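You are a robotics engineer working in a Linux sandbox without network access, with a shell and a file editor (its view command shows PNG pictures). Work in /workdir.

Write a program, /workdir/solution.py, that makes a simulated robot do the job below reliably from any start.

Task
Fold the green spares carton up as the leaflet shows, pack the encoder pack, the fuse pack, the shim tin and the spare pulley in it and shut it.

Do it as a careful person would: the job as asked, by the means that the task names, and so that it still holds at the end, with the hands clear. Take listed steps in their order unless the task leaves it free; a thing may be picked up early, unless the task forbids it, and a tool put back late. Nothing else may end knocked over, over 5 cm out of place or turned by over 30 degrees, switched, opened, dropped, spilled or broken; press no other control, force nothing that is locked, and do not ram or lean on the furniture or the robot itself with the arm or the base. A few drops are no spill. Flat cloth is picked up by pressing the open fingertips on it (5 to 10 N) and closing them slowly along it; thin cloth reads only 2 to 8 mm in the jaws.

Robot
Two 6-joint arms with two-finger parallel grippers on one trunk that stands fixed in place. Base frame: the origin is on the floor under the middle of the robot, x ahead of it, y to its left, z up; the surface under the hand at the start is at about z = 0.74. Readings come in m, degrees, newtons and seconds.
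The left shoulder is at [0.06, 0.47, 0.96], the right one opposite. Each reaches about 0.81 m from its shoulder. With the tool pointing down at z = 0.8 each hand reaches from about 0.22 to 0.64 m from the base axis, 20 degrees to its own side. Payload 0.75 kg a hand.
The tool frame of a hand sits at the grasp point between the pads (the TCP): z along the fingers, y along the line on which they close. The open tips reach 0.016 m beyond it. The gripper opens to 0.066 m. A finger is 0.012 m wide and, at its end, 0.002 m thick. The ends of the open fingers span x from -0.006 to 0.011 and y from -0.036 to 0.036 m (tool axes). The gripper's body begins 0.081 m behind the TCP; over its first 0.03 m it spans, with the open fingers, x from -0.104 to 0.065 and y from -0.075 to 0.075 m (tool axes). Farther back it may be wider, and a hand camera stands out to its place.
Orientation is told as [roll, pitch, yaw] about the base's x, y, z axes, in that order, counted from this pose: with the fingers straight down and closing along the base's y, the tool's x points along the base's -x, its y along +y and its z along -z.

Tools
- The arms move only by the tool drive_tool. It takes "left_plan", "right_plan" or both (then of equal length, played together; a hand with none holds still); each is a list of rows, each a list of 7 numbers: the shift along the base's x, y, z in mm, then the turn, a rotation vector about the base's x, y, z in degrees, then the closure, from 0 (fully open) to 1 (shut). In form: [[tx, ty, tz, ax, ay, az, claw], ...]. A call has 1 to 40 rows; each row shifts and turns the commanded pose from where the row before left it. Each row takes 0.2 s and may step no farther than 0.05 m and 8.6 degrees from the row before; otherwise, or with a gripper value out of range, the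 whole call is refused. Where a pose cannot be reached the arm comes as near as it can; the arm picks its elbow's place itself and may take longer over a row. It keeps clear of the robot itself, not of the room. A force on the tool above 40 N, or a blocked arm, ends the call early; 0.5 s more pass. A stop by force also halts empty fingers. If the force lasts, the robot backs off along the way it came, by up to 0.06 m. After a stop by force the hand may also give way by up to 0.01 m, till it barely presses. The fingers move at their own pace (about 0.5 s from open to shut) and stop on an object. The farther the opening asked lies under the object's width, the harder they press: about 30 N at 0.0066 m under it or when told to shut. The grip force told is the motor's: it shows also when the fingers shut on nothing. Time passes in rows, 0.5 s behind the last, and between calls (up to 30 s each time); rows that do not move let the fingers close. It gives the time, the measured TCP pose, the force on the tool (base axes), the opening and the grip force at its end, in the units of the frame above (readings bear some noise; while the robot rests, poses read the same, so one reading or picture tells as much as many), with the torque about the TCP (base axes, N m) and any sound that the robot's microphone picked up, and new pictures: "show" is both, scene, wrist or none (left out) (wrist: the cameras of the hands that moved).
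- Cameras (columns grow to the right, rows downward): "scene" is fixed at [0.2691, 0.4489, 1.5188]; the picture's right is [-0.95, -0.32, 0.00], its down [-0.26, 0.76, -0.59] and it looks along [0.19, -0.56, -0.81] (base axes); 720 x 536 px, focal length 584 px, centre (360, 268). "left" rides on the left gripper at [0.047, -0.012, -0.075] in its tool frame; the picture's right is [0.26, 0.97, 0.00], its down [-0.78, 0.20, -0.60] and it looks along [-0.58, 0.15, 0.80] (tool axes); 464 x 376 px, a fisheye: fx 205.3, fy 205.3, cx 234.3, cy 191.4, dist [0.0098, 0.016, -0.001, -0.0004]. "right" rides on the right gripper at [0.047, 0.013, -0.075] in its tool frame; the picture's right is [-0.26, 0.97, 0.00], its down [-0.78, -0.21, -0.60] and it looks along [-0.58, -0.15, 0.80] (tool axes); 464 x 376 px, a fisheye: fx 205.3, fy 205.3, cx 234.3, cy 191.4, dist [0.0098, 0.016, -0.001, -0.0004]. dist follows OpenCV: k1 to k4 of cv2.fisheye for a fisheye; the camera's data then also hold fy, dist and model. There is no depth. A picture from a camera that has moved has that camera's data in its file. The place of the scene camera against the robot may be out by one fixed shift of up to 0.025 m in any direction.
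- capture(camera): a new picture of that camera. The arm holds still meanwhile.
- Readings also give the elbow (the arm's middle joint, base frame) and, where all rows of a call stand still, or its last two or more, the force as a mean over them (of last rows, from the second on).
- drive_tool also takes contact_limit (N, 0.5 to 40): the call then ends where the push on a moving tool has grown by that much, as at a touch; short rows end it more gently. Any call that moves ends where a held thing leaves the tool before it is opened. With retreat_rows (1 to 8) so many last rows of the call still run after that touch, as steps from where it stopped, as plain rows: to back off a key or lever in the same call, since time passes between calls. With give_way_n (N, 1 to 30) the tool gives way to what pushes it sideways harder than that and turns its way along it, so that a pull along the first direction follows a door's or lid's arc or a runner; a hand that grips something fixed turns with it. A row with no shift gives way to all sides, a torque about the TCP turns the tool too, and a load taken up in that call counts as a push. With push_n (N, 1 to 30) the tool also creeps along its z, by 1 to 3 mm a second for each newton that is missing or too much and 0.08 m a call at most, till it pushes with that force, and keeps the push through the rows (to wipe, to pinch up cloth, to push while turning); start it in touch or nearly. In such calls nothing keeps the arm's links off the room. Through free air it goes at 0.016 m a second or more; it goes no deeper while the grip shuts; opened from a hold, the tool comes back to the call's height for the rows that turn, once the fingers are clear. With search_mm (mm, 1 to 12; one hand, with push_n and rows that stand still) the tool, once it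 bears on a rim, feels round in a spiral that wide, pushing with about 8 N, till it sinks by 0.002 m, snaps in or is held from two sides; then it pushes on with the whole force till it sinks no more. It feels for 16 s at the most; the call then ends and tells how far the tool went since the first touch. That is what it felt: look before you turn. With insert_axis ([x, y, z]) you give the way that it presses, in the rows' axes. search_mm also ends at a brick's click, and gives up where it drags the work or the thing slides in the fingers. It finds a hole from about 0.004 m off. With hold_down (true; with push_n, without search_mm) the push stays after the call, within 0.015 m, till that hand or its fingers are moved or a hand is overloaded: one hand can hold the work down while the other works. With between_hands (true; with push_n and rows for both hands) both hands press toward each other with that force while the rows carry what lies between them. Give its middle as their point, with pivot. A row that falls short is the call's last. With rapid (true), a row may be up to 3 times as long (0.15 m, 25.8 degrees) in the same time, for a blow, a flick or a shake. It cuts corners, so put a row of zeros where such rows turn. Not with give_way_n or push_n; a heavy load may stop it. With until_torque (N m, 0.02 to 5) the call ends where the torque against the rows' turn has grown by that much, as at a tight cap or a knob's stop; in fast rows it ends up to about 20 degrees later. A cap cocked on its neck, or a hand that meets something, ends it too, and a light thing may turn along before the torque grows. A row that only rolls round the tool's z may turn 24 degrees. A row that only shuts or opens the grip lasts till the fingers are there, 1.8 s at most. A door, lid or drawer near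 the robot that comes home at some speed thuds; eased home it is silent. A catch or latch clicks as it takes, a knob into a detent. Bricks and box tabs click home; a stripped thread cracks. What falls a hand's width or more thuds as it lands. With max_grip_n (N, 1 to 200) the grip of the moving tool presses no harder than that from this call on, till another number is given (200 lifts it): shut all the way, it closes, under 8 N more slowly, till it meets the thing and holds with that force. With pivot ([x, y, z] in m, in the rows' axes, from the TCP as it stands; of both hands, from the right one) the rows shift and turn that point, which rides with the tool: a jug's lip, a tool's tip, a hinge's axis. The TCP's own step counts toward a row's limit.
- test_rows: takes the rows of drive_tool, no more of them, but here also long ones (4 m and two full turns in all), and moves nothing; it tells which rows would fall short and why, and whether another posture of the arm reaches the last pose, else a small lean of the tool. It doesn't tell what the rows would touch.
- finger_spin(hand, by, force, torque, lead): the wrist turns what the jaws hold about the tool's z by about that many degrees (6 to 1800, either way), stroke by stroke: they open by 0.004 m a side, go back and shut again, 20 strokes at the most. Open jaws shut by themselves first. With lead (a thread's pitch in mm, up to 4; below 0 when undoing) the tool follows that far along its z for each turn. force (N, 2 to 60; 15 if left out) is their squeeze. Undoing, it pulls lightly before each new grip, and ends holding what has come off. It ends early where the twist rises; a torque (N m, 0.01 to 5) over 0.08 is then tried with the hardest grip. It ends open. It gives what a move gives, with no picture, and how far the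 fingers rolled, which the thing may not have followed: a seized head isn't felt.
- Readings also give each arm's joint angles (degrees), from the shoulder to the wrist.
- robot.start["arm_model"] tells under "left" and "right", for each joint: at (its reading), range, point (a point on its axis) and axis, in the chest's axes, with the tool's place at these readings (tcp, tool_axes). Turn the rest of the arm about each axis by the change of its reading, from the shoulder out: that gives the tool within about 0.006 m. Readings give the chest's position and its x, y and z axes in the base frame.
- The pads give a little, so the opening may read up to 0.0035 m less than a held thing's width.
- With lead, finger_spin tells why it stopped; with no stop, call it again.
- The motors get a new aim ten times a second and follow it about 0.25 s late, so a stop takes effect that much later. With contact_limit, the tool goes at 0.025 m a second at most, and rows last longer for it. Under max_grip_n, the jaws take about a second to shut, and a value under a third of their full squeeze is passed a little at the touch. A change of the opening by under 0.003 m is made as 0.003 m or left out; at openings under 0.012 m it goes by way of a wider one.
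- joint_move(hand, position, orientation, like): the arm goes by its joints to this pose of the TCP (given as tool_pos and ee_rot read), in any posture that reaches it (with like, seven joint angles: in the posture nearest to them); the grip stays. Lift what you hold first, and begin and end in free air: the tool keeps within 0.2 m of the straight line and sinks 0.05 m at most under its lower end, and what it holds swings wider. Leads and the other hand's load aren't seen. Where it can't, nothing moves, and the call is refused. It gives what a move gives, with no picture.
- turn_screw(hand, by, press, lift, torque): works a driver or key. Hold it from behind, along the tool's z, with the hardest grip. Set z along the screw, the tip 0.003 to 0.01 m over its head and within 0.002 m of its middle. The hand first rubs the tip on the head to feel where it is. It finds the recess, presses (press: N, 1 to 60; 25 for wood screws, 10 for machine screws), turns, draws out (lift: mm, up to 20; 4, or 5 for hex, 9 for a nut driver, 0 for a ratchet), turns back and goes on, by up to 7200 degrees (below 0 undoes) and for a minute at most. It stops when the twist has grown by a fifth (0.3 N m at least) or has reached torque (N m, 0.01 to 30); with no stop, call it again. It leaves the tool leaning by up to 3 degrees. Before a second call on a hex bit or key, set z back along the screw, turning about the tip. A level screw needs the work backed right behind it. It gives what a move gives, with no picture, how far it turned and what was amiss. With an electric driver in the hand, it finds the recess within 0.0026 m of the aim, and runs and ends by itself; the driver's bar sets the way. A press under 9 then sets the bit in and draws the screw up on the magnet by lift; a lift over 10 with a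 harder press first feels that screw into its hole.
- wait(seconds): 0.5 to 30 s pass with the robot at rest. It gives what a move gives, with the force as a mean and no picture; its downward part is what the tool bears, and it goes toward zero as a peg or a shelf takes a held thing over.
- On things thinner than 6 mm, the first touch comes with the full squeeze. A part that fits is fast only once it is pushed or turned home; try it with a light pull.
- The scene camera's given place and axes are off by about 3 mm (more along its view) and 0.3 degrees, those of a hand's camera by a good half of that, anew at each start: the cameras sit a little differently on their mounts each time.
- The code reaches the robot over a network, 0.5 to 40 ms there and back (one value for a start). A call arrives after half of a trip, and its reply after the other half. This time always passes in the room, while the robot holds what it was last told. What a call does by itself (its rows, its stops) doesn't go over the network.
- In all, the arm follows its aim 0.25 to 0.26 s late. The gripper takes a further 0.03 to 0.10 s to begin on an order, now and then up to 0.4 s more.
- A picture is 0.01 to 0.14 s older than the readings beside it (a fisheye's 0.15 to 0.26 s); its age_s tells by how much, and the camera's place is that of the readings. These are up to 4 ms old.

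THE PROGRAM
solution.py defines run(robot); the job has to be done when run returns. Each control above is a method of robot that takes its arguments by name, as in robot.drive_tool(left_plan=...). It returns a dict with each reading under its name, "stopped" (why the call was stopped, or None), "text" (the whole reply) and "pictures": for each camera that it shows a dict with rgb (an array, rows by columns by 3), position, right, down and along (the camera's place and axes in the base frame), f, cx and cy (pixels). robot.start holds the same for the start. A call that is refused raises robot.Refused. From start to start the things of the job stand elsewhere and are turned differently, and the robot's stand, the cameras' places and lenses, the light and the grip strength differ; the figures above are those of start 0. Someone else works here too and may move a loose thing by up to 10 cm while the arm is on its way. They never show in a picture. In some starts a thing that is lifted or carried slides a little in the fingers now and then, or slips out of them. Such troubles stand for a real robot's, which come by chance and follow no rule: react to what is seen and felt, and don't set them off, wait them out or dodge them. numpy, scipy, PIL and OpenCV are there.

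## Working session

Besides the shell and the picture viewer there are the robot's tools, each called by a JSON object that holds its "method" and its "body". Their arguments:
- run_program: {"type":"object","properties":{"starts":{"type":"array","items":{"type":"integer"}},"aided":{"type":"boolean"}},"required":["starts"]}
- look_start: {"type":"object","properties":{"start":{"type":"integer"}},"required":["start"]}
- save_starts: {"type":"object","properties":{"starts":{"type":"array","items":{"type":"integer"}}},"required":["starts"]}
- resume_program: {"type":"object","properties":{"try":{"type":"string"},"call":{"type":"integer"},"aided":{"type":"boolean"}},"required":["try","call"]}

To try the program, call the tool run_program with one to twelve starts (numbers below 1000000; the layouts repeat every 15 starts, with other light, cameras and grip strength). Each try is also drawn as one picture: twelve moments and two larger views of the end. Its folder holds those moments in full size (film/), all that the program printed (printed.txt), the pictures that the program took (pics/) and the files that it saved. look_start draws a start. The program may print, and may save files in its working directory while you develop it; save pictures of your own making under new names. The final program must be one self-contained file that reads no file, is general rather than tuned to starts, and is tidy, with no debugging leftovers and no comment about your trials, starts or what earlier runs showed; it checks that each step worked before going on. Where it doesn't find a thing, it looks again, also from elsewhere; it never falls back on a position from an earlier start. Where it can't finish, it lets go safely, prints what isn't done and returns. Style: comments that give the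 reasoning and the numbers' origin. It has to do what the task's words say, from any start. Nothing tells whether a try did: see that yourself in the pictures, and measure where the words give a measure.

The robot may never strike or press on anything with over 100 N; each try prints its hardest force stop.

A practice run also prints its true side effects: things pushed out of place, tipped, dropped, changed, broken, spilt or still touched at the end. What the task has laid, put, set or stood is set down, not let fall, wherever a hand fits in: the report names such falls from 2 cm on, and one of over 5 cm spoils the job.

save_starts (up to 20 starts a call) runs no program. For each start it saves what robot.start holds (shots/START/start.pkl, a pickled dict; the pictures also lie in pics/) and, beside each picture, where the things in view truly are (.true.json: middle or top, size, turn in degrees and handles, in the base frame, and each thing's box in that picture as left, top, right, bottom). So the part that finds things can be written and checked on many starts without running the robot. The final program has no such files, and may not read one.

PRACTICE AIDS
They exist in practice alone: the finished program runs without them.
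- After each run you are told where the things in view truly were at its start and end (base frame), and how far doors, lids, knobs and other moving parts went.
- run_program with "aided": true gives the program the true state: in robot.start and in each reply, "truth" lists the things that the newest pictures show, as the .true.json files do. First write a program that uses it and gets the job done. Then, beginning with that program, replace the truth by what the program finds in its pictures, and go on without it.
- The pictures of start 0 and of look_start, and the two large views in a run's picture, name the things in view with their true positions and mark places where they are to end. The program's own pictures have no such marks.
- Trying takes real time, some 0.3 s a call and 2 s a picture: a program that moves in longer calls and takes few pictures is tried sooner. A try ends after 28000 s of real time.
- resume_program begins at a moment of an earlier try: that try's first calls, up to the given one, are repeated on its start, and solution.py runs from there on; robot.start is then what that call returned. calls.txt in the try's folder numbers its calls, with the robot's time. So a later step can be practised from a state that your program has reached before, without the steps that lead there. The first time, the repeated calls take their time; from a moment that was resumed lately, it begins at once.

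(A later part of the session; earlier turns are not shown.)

```bash
cd /workdir; ls; wc -l src/*.py; cat dev/m.sh; cat src/z_debug.py
```

```text
__pycache__
dev
pics
runs
shots
solution.py
src
start0
  211 src/a_model.py
  270 src/b_vision.py
  152 src/c_items.py
  356 src/d_arm.py
  298 src/e_table.py
  256 src/f_front.py
  179 src/g_back.py
  145 src/h_shut.py
   82 src/i_run.py
  149 src/z_debug.py
 2098 total
#!/bin/bash
# dev build: src + debug + main given as text or file
cd /workdir; cat src/[a-y]_*.py src/z_debug.py > solution.py; if [ -f "dev/$1" ]; then cat dev/$1 >> solution.py; else echo -e "def main(bot):\n    $1" >> solution.py; fi; python3 -m py_compile solution.py

# ================================================================ DEV ONLY
import pickle, glob, time, traceback
from scipy.spatial import cKDTree
np.set_printoptions(precision=1, suppress=True, linewidth=250)
NEAR = 8
OUT, PICS, TRUTH, NEW, CALLS = [], [], {}, set(), [0]
def log(*a): OUT.append(' '.join(str(x) for x in a))
def fmt(a): return '(' + ','.join(f'{x:.0f}' for x in a) + ')'
def fm1(a): return '(' + ','.join(f'{x:.1f}' for x in a) + ')'
def short(n): return ''.join(w[0] for w in n.split())
TN = {'ls':'left side','rs':'right side','lfe':'left front ear','rfe':'right front ear','lbe':'left back ear','rbe':'right back ear','fw':'front wall','wt':'wall top','iw':'inner wall','bw':'back wall','l':'lid','llw':'left wing','rlw':'right wing','lf':'tuck'}
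def true_carton():
    t = TRUTH.get('c')
    if not t: return None
    c = Carton((t['centre'][0]*1000, t['centre'][1]*1000, t['yaw']+90))
    for n, v in TRUTH.items():
        if n.startswith('c ') and 'moves' in v: c.angles[TN.get(short(n[2:]), 'tuck')] = v['now']
    return c
class Spy:
    def __init__(s, r): s.r = r; s.start = r.start; s.Refused = r.Refused; s.last = r.start; s.take(r.start)
    def take(s, r):
        if 'left_tool_pos' in r: s.last = r
        if r.get('pictures'): NEW.clear()
        for t in r.get('truth') or []:
            n = t['name'].replace('green spares carton', 'c'); TRUTH[n] = t; NEW.add(n)
        return r
    def __getattr__(s, n):
        def call(**k):
            CALLS[0] += 1; return s.take(getattr(s.r, n)(**k))
        return call
def box(x, y, z, d=8): return np.stack(np.meshgrid(*[np.linspace(a, b, int((b-a)/d)+2) for a, b in (x, y, z)]), -1).reshape(-1, 3)
BODY = np.vstack([box((-15,25),(-75,75),(-105,-78),12), box((-105,-60),(-22,22),(-140,-90),14), box((-60,-15),(-15,15),(-135,-105),14), box((35,66),(-28,28),(-105,-72),12), box((-30,35),(-36,36),(-215,-105),18)])
def hand_points(w):
    return np.vstack([[(x, g*(w/2+y), 16-d) for d in np.arange(0,80,6) for x in np.linspace(-1.5-.305*d, 8.2+.206*d, 3) for y in (.07*d, 2+min(.412*d,30)) for g in (1,-1)], BODY])
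_y, _x = np.nonzero(LABELS[::8, ::8] >= 0); CI = LABELS[::8, ::8][_y, _x]; CP = np.c_[_x*4.-180, _y*4.-150, np.full(len(_x), 1.5)]
def caller():
    st = [f for f in traceback.extract_stack()[:-1] if f.name not in ('move','glide','_move','_glide','caller','servo','_view','view','look','_look','steer','approach','check_fold','transfer','_servo')]
    return f'{st[-1].name}:{st[-1].lineno}'
_m, _v = Bot.move, Bot.view
def _move(s, near=(), far=(), step=25, swing=6, rest=0, **o):
    P = {a: a.path(w, step, swing) for a, w in ((s.near, near), (s.far, far)) if w}; worst = {}; n = max(map(len, P.values()))
    if s.carton: Rc, tc = s.carton.panels(); tree = cKDTree(np.einsum('nij,nj->ni', Rc[CI], CP) + tc[CI])
    for k in sorted(set(list(range(0, n, 2)) + [n-1])):
        W = []
        for a in s.arms:
            if a in P: pt = P[a][min(k, len(P[a])-1)]; (p, R), w = a.as_read(*pt[:2]), pt[2]
            else: (p, R), w = a.pose, a.width
            G = hand_points(w); X = p + a.fix[:3] + G @ (turn(a.fix[3:]) @ R).T; W.append(X); b = G[:, 2] < -66
            if a in P:
                d = {'table': X[b, 2].min()-748, 'platform': np.maximum(X[:, 0]-175, X[:, 2]-832).min()}
                if s.carton: d['carton'] = tree.query(X[b], distance_upper_bound=15)[0].min()
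                for m, x in d.items(): worst[a.name[0]+'-'+m] = min(worst.get(a.name[0]+'-'+m, 99), x)
        worst['hands'] = min(worst.get('hands', 99), cKDTree(W[0]).query(W[1], distance_upper_bound=20)[0].min()-5)
    bad = {m: round(x) for m, x in worst.items() if x < NEAR}; text = ''
    try: text = _m(s, near, far, step, swing, rest, **o); return text
    except Stopped as e: text = 'STOP ' + str(e); raise
    finally:
        r = s.robot.last; t = f"[{r['t']:.0f}] {caller()}"
        for a in P: t += f" {a.name[0].upper()}{fmt(a.at)} e{fm1(a.at-a.as_true(*a.goal)[0])} f{fmt(a.force)} F{fmt(a.frame.axes.T@np.array(r[a.name+'_force']))} w{a.opening:.0f}/{r[a.name+'_gripper_force']:.0f}"
        ex = [l.replace('approached as far as the arm can','')[:170] for l in text.split('\n') if l and not l.startswith(('t:','left_','right_','chest','left joints allow','right joints allow','stops so'))]
        log(t, *ex, f'!!NEAR {bad}' if bad else '')
def _view(s, arm):
    v = _v(s, arm)
    PICS.append(dict(tag=caller(), cam=arm.name, pic=v.picture, tcp=v.tcp, R=arm.pose[1], mount=v.mount, guess=v.guess, width=arm.opening, carton=s.carton and (s.carton.pose.copy(), dict(s.carton.angles)), truth=[TRUTH[n] for n in NEW if n in TRUTH], view=v))
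    return v
Bot.move, Bot.view = _move, _view
def state(tag, est=None):
    c = true_carton()
    if c is None or 'c' not in NEW: log('   >>', tag, est and fmt(est.pose), est and ' '.join(f'{short(n)}={a:.0f}' for n, a in est.angles.items() if abs(a) > 1)); return
    log('   >>', tag, 'true', fmt(c.pose), 'est', est and fm1(est.pose-c.pose), f"tilt {TRUTH['c']['tilt']}" if TRUTH['c']['tilt'] else '',
        ' '.join(f'{k}={c.angles[n]:.0f}' + (f'~{est.angles[n]:.0f}' if est and abs(est.angles[n]-c.angles[n]) > 3.5 else '') for k, n in TN.items() if (abs(c.angles[n]) > 2.5 and not (c.angles['inner wall'] > 80 and abs(c.angles[n] - 90) < 3 and k in 'ls rs lfe rfe fw wt iw'.split())) or (est and abs(est.angles[n] - c.angles[n]) > 3.5)))
def snap(bot, cam='near', tag=''):
    name = {'near': bot.near.name, 'far': bot.far.name}.get(cam, cam); r = bot.robot.capture(camera=name)
    PICS.append(dict(tag=tag or caller(), cam=name, pic=r['pictures'][name], truth=r.get('truth'))); state(f'#{len(PICS)-1} {tag}')
def mark(bot, name):
    bot.wait(0.5); st = {k: v for k, v in bot.__dict__.items() if k not in ('robot', 'arms', 'near', 'far')}
    arms = [{k: v for k, v in a.__dict__.items() if k != 'frame'} for a in bot.arms]; c = st.pop('carton'); st['table'] = st['table'].__dict__
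    st['holder'] = bot.holder and {k: v for k, v in bot.holder.__dict__.items() if k != 'arm'}
    for d in arms: d['lag'] = d['lag'].__dict__
    pickle.dump((st, arms, c and (c.pose, c.angles), TRUTH, CALLS[0]), open(f'mark_{name}.pkl', 'wb')); log('MARK', name, 'call', CALLS[0], 't', bot.robot.last['t'])
def load(bot, run, name):
    st, arms, c, T, CALLS[0] = pickle.load(open(glob.glob(f'/workdir/runs/{run}' + '*' * (run[-1] != '/'))[0] + f'/mark_{name}.pkl', 'rb'))
    bot.table.__dict__.update(st.pop('table')); h = st.pop('holder')
    for a, d in zip(bot.arms, arms): a.lag.__dict__.update(d.pop('lag'))
    bot.__dict__.update(st); bot.carton = c and Carton(*c); TRUTH.update(T)
    for a, d in zip(bot.arms, arms): a.__dict__.update(d)
    bot.use(bot.side, bot.on_carton); bot.place = V(*bot.place[:2], 0)
    if h: bot.holder = Holder(bot.far, 1, 6); bot.holder.__dict__.update(h)
def run(robot):
    t0, c0 = time.time(), time.process_time(); bot = Bot(Spy(robot))
    try: main(bot)
    except Trouble as e: log('FAIL', e, traceback.extract_tb(e.__traceback__)[-1].lineno)
    except Exception: log('CRASH', traceback.format_exc())
    finally:
        log(f"END t={bot.robot.last['t']:.0f} calls={CALLS[0]} pics={len(PICS)} real={time.time()-t0:.0f} cpu={time.process_time()-c0:.0f} from {time.strftime('%H:%M:%S', time.gmtime(t0))}")
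        for p in PICS:
            v = p.pop('view', None); p['fix'] = v and v.fix
        pickle.dump(PICS, open('log.pkl', 'wb')); open('out.txt', 'w').write('\n'.join(OUT) + '\n')
_l = Bot.look
def _look(s, arm, moved=True, unsure=()):
    try: return _l(s, arm, moved, unsure)
    finally:
        v = PICS[-1]['view']; PICS[-1]['args'] = (moved, unsure); c = true_carton(); rel = ''
        if c is not None and 'c' in NEW:
            PICS[-1]['true'] = (c.pose.copy(), dict(c.angles))
        state(f"#{len(PICS)-1} {caller()} {arm.name[0]} m{getattr(v,'match',0):.2f} fix{fm1(v.fix)}", s.carton)
Bot.look = _look
def steps(bot, todo):
    for name, f in todo: f(); mark(bot, name)

SNAP = set()
_s = Bot.servo
def _servo(s, way, extra=(0, 0, 0), axes=(1, 1, 1), again=0, **o):
    who = caller().split(':')[0]
    if who not in SNAP: return _s(s, way, extra, axes, again, **o)
    for to in way + way[-1:] * again: extra = _s(s, [to], extra, axes, 0, **o); snap(s, 'near', fmt(extra))
    return extra
Bot.servo = _servo
def resume(bot, todo):
    t = bot.robot.start['t']
    if t > 1:
        import re
        for f in sorted(glob.glob('/workdir/runs/*/out.txt'))[::-1]:
            m = [n for n, T in re.findall(r'MARK (\S+) call \d+ t (\S+)', open(f).read()) if abs(float(T) - t) < .06]
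            if m and norm(pickle.load(open(f[:-7] + f'mark_{m[0]}.pkl', 'rb'))[1][0]['pose'][0] - bot.arms[0].pose[0]) < 1: break
        else: raise Exception('no mark')
        load(bot, f.split('/')[-2] + '/', m[0]); log('FROM', f, m[0]); todo = todo[[n for n, _ in todo].index(m[0]) + 1:]
    steps(bot, todo)
_w = Bot.wait
def _wait(s, t):
    r = _w(s, t)
    if t > 6 and 'dwell' in SNAP: snap(s, 'near', 'dwell')
    return r
Bot.wait = _wait

def print(*a):
    e = sys.exc_info()[1]
    log('Again', *a, *([f'{f.name}:{f.lineno}' for f in traceback.extract_tb(e.__traceback__)[1:4]] if e else []))
import sys
KEYS = 'aside out side1 side2 ear1 ear2 front locked bear1 bear2 wing1 wing2 tuck back penc pfus pshi pspa crease shut'.split()
def job(bot, last='shut', skip=()):
    def one(key, step):
        if key in skip: return
        if not attempt(bot, step): raise Trouble('gave up: ' + step.what)
        if key == 'aside': log('place', bot.place, bot.table.edge(), {k[:3]: fmt(v) for k, v in bot.table.items.items()})
        if key == 'pspa': log('packed', {k[:3]: fmt(v) for k, v in bot.table.packed.items()})
    resume(bot, [(k, partial(one, k, s)) for k, s in zip(KEYS, STEPS)][:KEYS.index(last) + 1])
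    if last == 'shut': snap(bot, 'far', 'end'); bot.wait(30); snap(bot, 'far', 'end+30'); work_from(bot, 1)
```

```bash
cd /workdir; cat src/i_run.py src/h_shut.py
```

```text
# ---------------------------------------------------------------- the job

TRIES = 4
SIDES = ['left side', 'right side']

# What each step does, the side of the hand that does it, how, and the creases it may leave anywhere.
Step = namedtuple('Step', 'what side do creases')
STEPS = [
    Step('clear a place', 0, make_room, []),
    Step('slide the blank there', 0, lay_out, []),
    Step('fold the right side up', -1, fold_side, SIDES),
    Step('fold the left side up', 1, fold_side, SIDES + ['left front ear', 'left back ear']),
    Step('fold the left front ear in', 1, fold_front_ear, ['left side', 'left front ear']),
    Step('fold the right front ear in', -1, fold_front_ear, ['right side', 'right front ear']),
    Step('fold the front wall up', -1, raise_front_wall, ['front wall']),
    Step('roll the inner wall in and lock it', -1, lock_front, ['front wall', 'wall top', 'inner wall']),
    Step('fold the right back ear in', -1, fold_back_ear, ['right back ear']),
    Step('fold the left back ear in', 1, fold_back_ear, ['left back ear']),
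    Step('fold the left wing', 1, fold_wing, ['back wall', 'left wing']),
    Step('fold the right wing', -1, fold_wing, ['back wall', 'right wing']),
    Step('fold the tuck', 1, fold_tuck, ['back wall', 'tuck']),
    Step('fold the back wall up', 1, raise_back_wall, ['back wall']),
    *(Step(f'pack the {name}', 1, partial(pack, name=name), []) for name in SPOTS),
    Step('crease the lid', 1, crease_lid, ['back wall', 'lid']),
    Step('shut the lid', 1, shut_lid, ['back wall', 'lid']),
]


def put_back(bot, grasp):
    """Returns an item that is still in the fingers to where it was taken from."""
    arm, pose = grasp.arm, bot.table.items[grasp.name]
    bot.use(1)
    bot.glide(**bot.way(arm, [To((*arm.at[:2], OVER_WALLS)), over(pose, OVER_WALLS, grasp.yaw, grasp.lean)]), step=15)
    set_down(bot, grasp, pose, grasp.yaw, 0, 18)


def clear_hands(bot):
    """Takes all force off, lets go and draws each hand back along its fingers."""
    bot.holder = None
    for arm in bot.arms:
        arm.settle()
    with suppress(Trouble):
        bot.move([To()], [To()])
    for arm in (bot.near, bot.far):
        if arm.load and is_held(arm.load):
            with suppress(Trouble):
                put_back(bot, arm.load)
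        arm.load, width = None, min(OPEN, arm.opening + 14 * (arm.opening > 3))
        with suppress(Trouble):
            bot.move(**bot.way(arm, [To(width=width), To(), To(arm.at + 70 * arm.as_true(*arm.goal)[1][:, 2])]),
                     step=10, max_grip_n=200)


def attempt(bot, step):
    """Does a step. If it goes wrong, the hands draw back, look at everything anew and try again."""
    for tried in range(TRIES):
        try:
            if tried:
                clear_hands(bot)
                survey(bot, set(ITEMS) - set(bot.table.packed), dict.fromkeys(step.creases, (-45 * ('ear' in step.what), 105)))
            if step.side:
                work_from(bot, step.side)
            step.do(bot)
            return True
        except Trouble as trouble:
            print(f'Trying to {step.what}: {trouble}')
    return False


def run(robot):
    bot = Bot(robot)
    done = len(list(takewhile(partial(attempt, bot), STEPS)))
    if done < len(STEPS):
        clear_hands(bot)
        print('Not done:', '; '.join(step.what for step in STEPS[done:]))
    else:
        print('The carton is folded, packed and shut.')
    with suppress(Trouble):
        if bot.place is not None:
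            work_from(bot, 1)

# ---------------------------------------------------------------- packing and shutting

# Each spare's place (u, v) in the order of packing. They leave room for the fingers, and for
# the tuck and the wings, which come down outside ROOM (least u, most u, most |v|).
SPOTS = {'encoder pack': (-10, 46), 'fuse pack': (25, -47), 'shim tin': (33, 3), 'spare pulley': (-18, -9)}
ROOM = -45, 58, 80
OVER_WALLS = GRASP_HEIGHT + 58


def in_carton(bot, pose):
    """A pose on the table as seen from the carton."""
    return V(*(pose[:2] - bot.carton.pose[:2]) @ rz(bot.carton.pose[2])[:2, :2], pose[2] - bot.carton.pose[2])


def fits(name, pose, margin=0):
    rim = footprint(pose, ITEMS[name], margin)
    return rim[:, 0].min() > ROOM[0] and rim[:, 0].max() < ROOM[1] and abs(rim[:, 1]).max() < ROOM[2]


def free_spot(bot, name):
    """The item's own spot, or the nearest one that the items already packed leave free."""
    others = [footprint(pose, ITEMS[other]).astype('f4') for other, pose in bot.table.packed.items()]

    def cost(spot):
        fingers = np.add(spot, np.outer((1, -1), (0, ITEMS[name][1] / 2 + 6)))
        rim = np.r_[footprint(V(*spot, 0), ITEMS[name]), fingers, [spot]]
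        gap = min((-cv2.pointPolygonTest(other, tuple(p), True) for other in others for p in rim), default=4)
        return norm(np.subtract(spot, SPOTS[name])) + 30 * max(0, 4 - gap)

    return min((spot for spot in product(range(-22, 37, 2), range(-52, 53, 2)) if fits(name, V(*spot, 0), 3)), key=cost)


def pack(bot, name):
    bring(bot, DRAWN_IN)
    seen = bot.table.items[name]
    if not fits(name, in_carton(bot, seen)):  # else it has slipped out just over its place
        seen = put_in(bot, name)
    if not fits(name, in_carton(bot, seen), -3):
        raise Trouble(f'the {name} lies in the way of the lid')
    bot.table.packed[name] = in_carton(bot, seen)
    del bot.table.items[name]


def put_in(bot, name):
    """Sets an item in the carton. Returns where it is seen to lie then."""
    grasp = pick_up(bot, name, to_pack=True)
    if grasp.lean != PACKING_LEAN or grasp.width > ITEMS[name][1]:
        lay_aside(bot, grasp)
        grasp = pick_up(bot, name, to_pack=True)
    arm, lean, spot = grasp.arm, grasp.lean, free_spot(bot, name)
    bot.glide(**bot.way(arm, [over(bot.table.items[name], CARRIED, grasp.yaw, lean)]), step=15)
    bot.use(1, on_carton=True)
    beside = (0, 165 * arm.side)
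    bot.glide(**bot.way(arm, [over(beside, CARRIED, 0, lean), over(beside, OVER_WALLS, 0, lean)]), step=22)
    check_held(grasp)
    bot.approach(arm, [over(spot, OVER_WALLS, 0, lean)])
    set_down(bot, grasp, spot, 0, CARD, 6)
    bot.glide(**bot.way(arm, [over(spot, 70, 0, lean), over((-15, 0), 80, 0, lean, OPEN)]))
    view = bot.look(arm)
    seen = find_item(view, colours(view), name, bot.carton.pose, 100, CARD)
    if seen is None:
        raise Trouble(f'the {name} is not to be seen in the carton')
    return seen


def behind_lid(angle, u, force=0, back_wall=90):
    """The shut fingers on the lid's back, at u of the blank; `angle` is the sum of its two creases."""
    R, back_wall = HANGING @ rx(-38), min(angle, back_wall)
    at, on = touch('lid', dict(FLAPS, **{'back wall': back_wall, 'lid': angle - back_wall}), u, 0, R, (1, -1))
    return To(at, R, 0, force * on)


def get_behind_lid(bot):
    """Returns the lid's slope."""
    def slope():
        return bot.carton.angles['back wall'] + bot.carton.angles['lid']

    def behind(back, up, width=0):
        to = behind_lid(slope(), 198, back_wall=bot.carton.angles['back wall'])
        return To(to.at + (back, 0, up), to.R, width)

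    bot.near.tip = BETWEEN
    unsure = {name: (max(0, bot.carton.angles[name] - 18), bot.carton.angles[name] + 18) for name in ('back wall', 'lid')}
    bot.approach(bot.near, [behind(55, 60, OPEN), behind(50, 40, OPEN)], unsure=unsure)
    bot.glide([behind(45, 35), behind(18, 3)], step=20)
    return slope()


def crease_lid(bot):
    """Bending the lid's crease would tip the carton over, so its front wall is pinched for the
    first 45 degrees, from aside, out of the flaps' way."""
    bring(bot, TO_SHUT)
    grip_front(bot, 55, -40)
    start = get_behind_lid(bot)
    bot.move([behind_lid(a, 198, 1.5) for a in np.r_[start:88:8, 88]], step=12)
    bot.servo([behind_lid(a, 196, 3) for a in (95, 105, 115, 125, 135)])
    bot.wait(DWELL)
    bot.move([behind_lid(a, 196) for a in range(125, 60, -10)], step=12)
    bot.holder, out = None, bot.far.at + 45 * bot.far.as_true(*bot.far.goal)[1][:, 2]
    bot.move(far=[To(width=20), To(), To(out)], step=10)
    bot.glide([To(bot.near.at + (30, 0, 25))])
    bot.carton.angles.update({'back wall': 54, 'lid': 24})


def shut_lid(bot):
    """The far hand stands before the carton against the push on the lid, and in between it
    pushes the tuck in behind the front wall."""
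    def press(angle, force=0):
        """Near the crease the push cannot tip the carton, and is hard enough to hold it."""
        return behind_lid(angle, np.interp(angle, (80, 110), (190, 152)), force)

    def before(u, z, lean=40):
        """The shut far fingers, clear of the tuck's swing. At a lean of 22 their face is upright."""
        return To((u - 2, 0, z), HANGING @ rx(lean), 0)

    bring(bot, TO_SHUT)
    start = get_behind_lid(bot)
    bot.far.tip = BETWEEN
    bot.approach(bot.far, [To((-100, 0, 120), before(0, 0).R, OPEN), To((-85, 0, 80))], moved=False)
    bot.glide(far=[before(-78, 70), before(-70, 38)], step=20)
    bot.move(far=[before(-63, 38)], step=5)
    bot.holder = Holder(bot.far, 0, 10)
    extra = bot.servo([press(a, np.interp(a, (80, 110, 130), (0.5, 3, 5))) for a in np.r_[min(start, 110):145:8, 149]])
    bot.holder = None
    bot.move(far=[before(-68, 39), before(-68, 51), before(-60, 51, 24)], step=6, rest=1)
    snap(bot, 'far')
    bot.move(far=[To(before(-47, 51).at, force=(3, 0, 0))], step=4, rest=2)
    snap(bot, 'far')
    extra = bot.servo([press(a, 4) for a in (155, 161, 166)], extra)
    snap(bot, 'far')
    bot.move(far=[before(-70, 53, 32), before(-70, 38), before(-63, 38)], step=6)
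    snap(bot, 'far')
    bot.holder = Holder(bot.far, 0, 10)
    bot.servo([press(a, 6) for a in (171, 175, 178)], extra)
    bot.move([press(180, f) for f in (9, 13)], rest=4)
    bot.wait(DWELL)
    bot.holder = None
    bot.move([press(180), To(press(180).at + 25 * UP)], [before(-66, 38), before(-80, 45)], step=4)
    bot.carton.angles.update({'back wall': 88, 'lid': 90, 'tuck': 90})
    bot.glide([To((110, 0, 120), width=OPEN)], [To((-120, 0, 90), width=OPEN)])
    bot.wait(DWELL)
    bot.look(bot.far, unsure={'lid': (30, 92)})
    if bot.carton.angles['back wall'] + bot.carton.angles['lid'] < 173:
        raise Trouble('the lid has not stayed shut')
```

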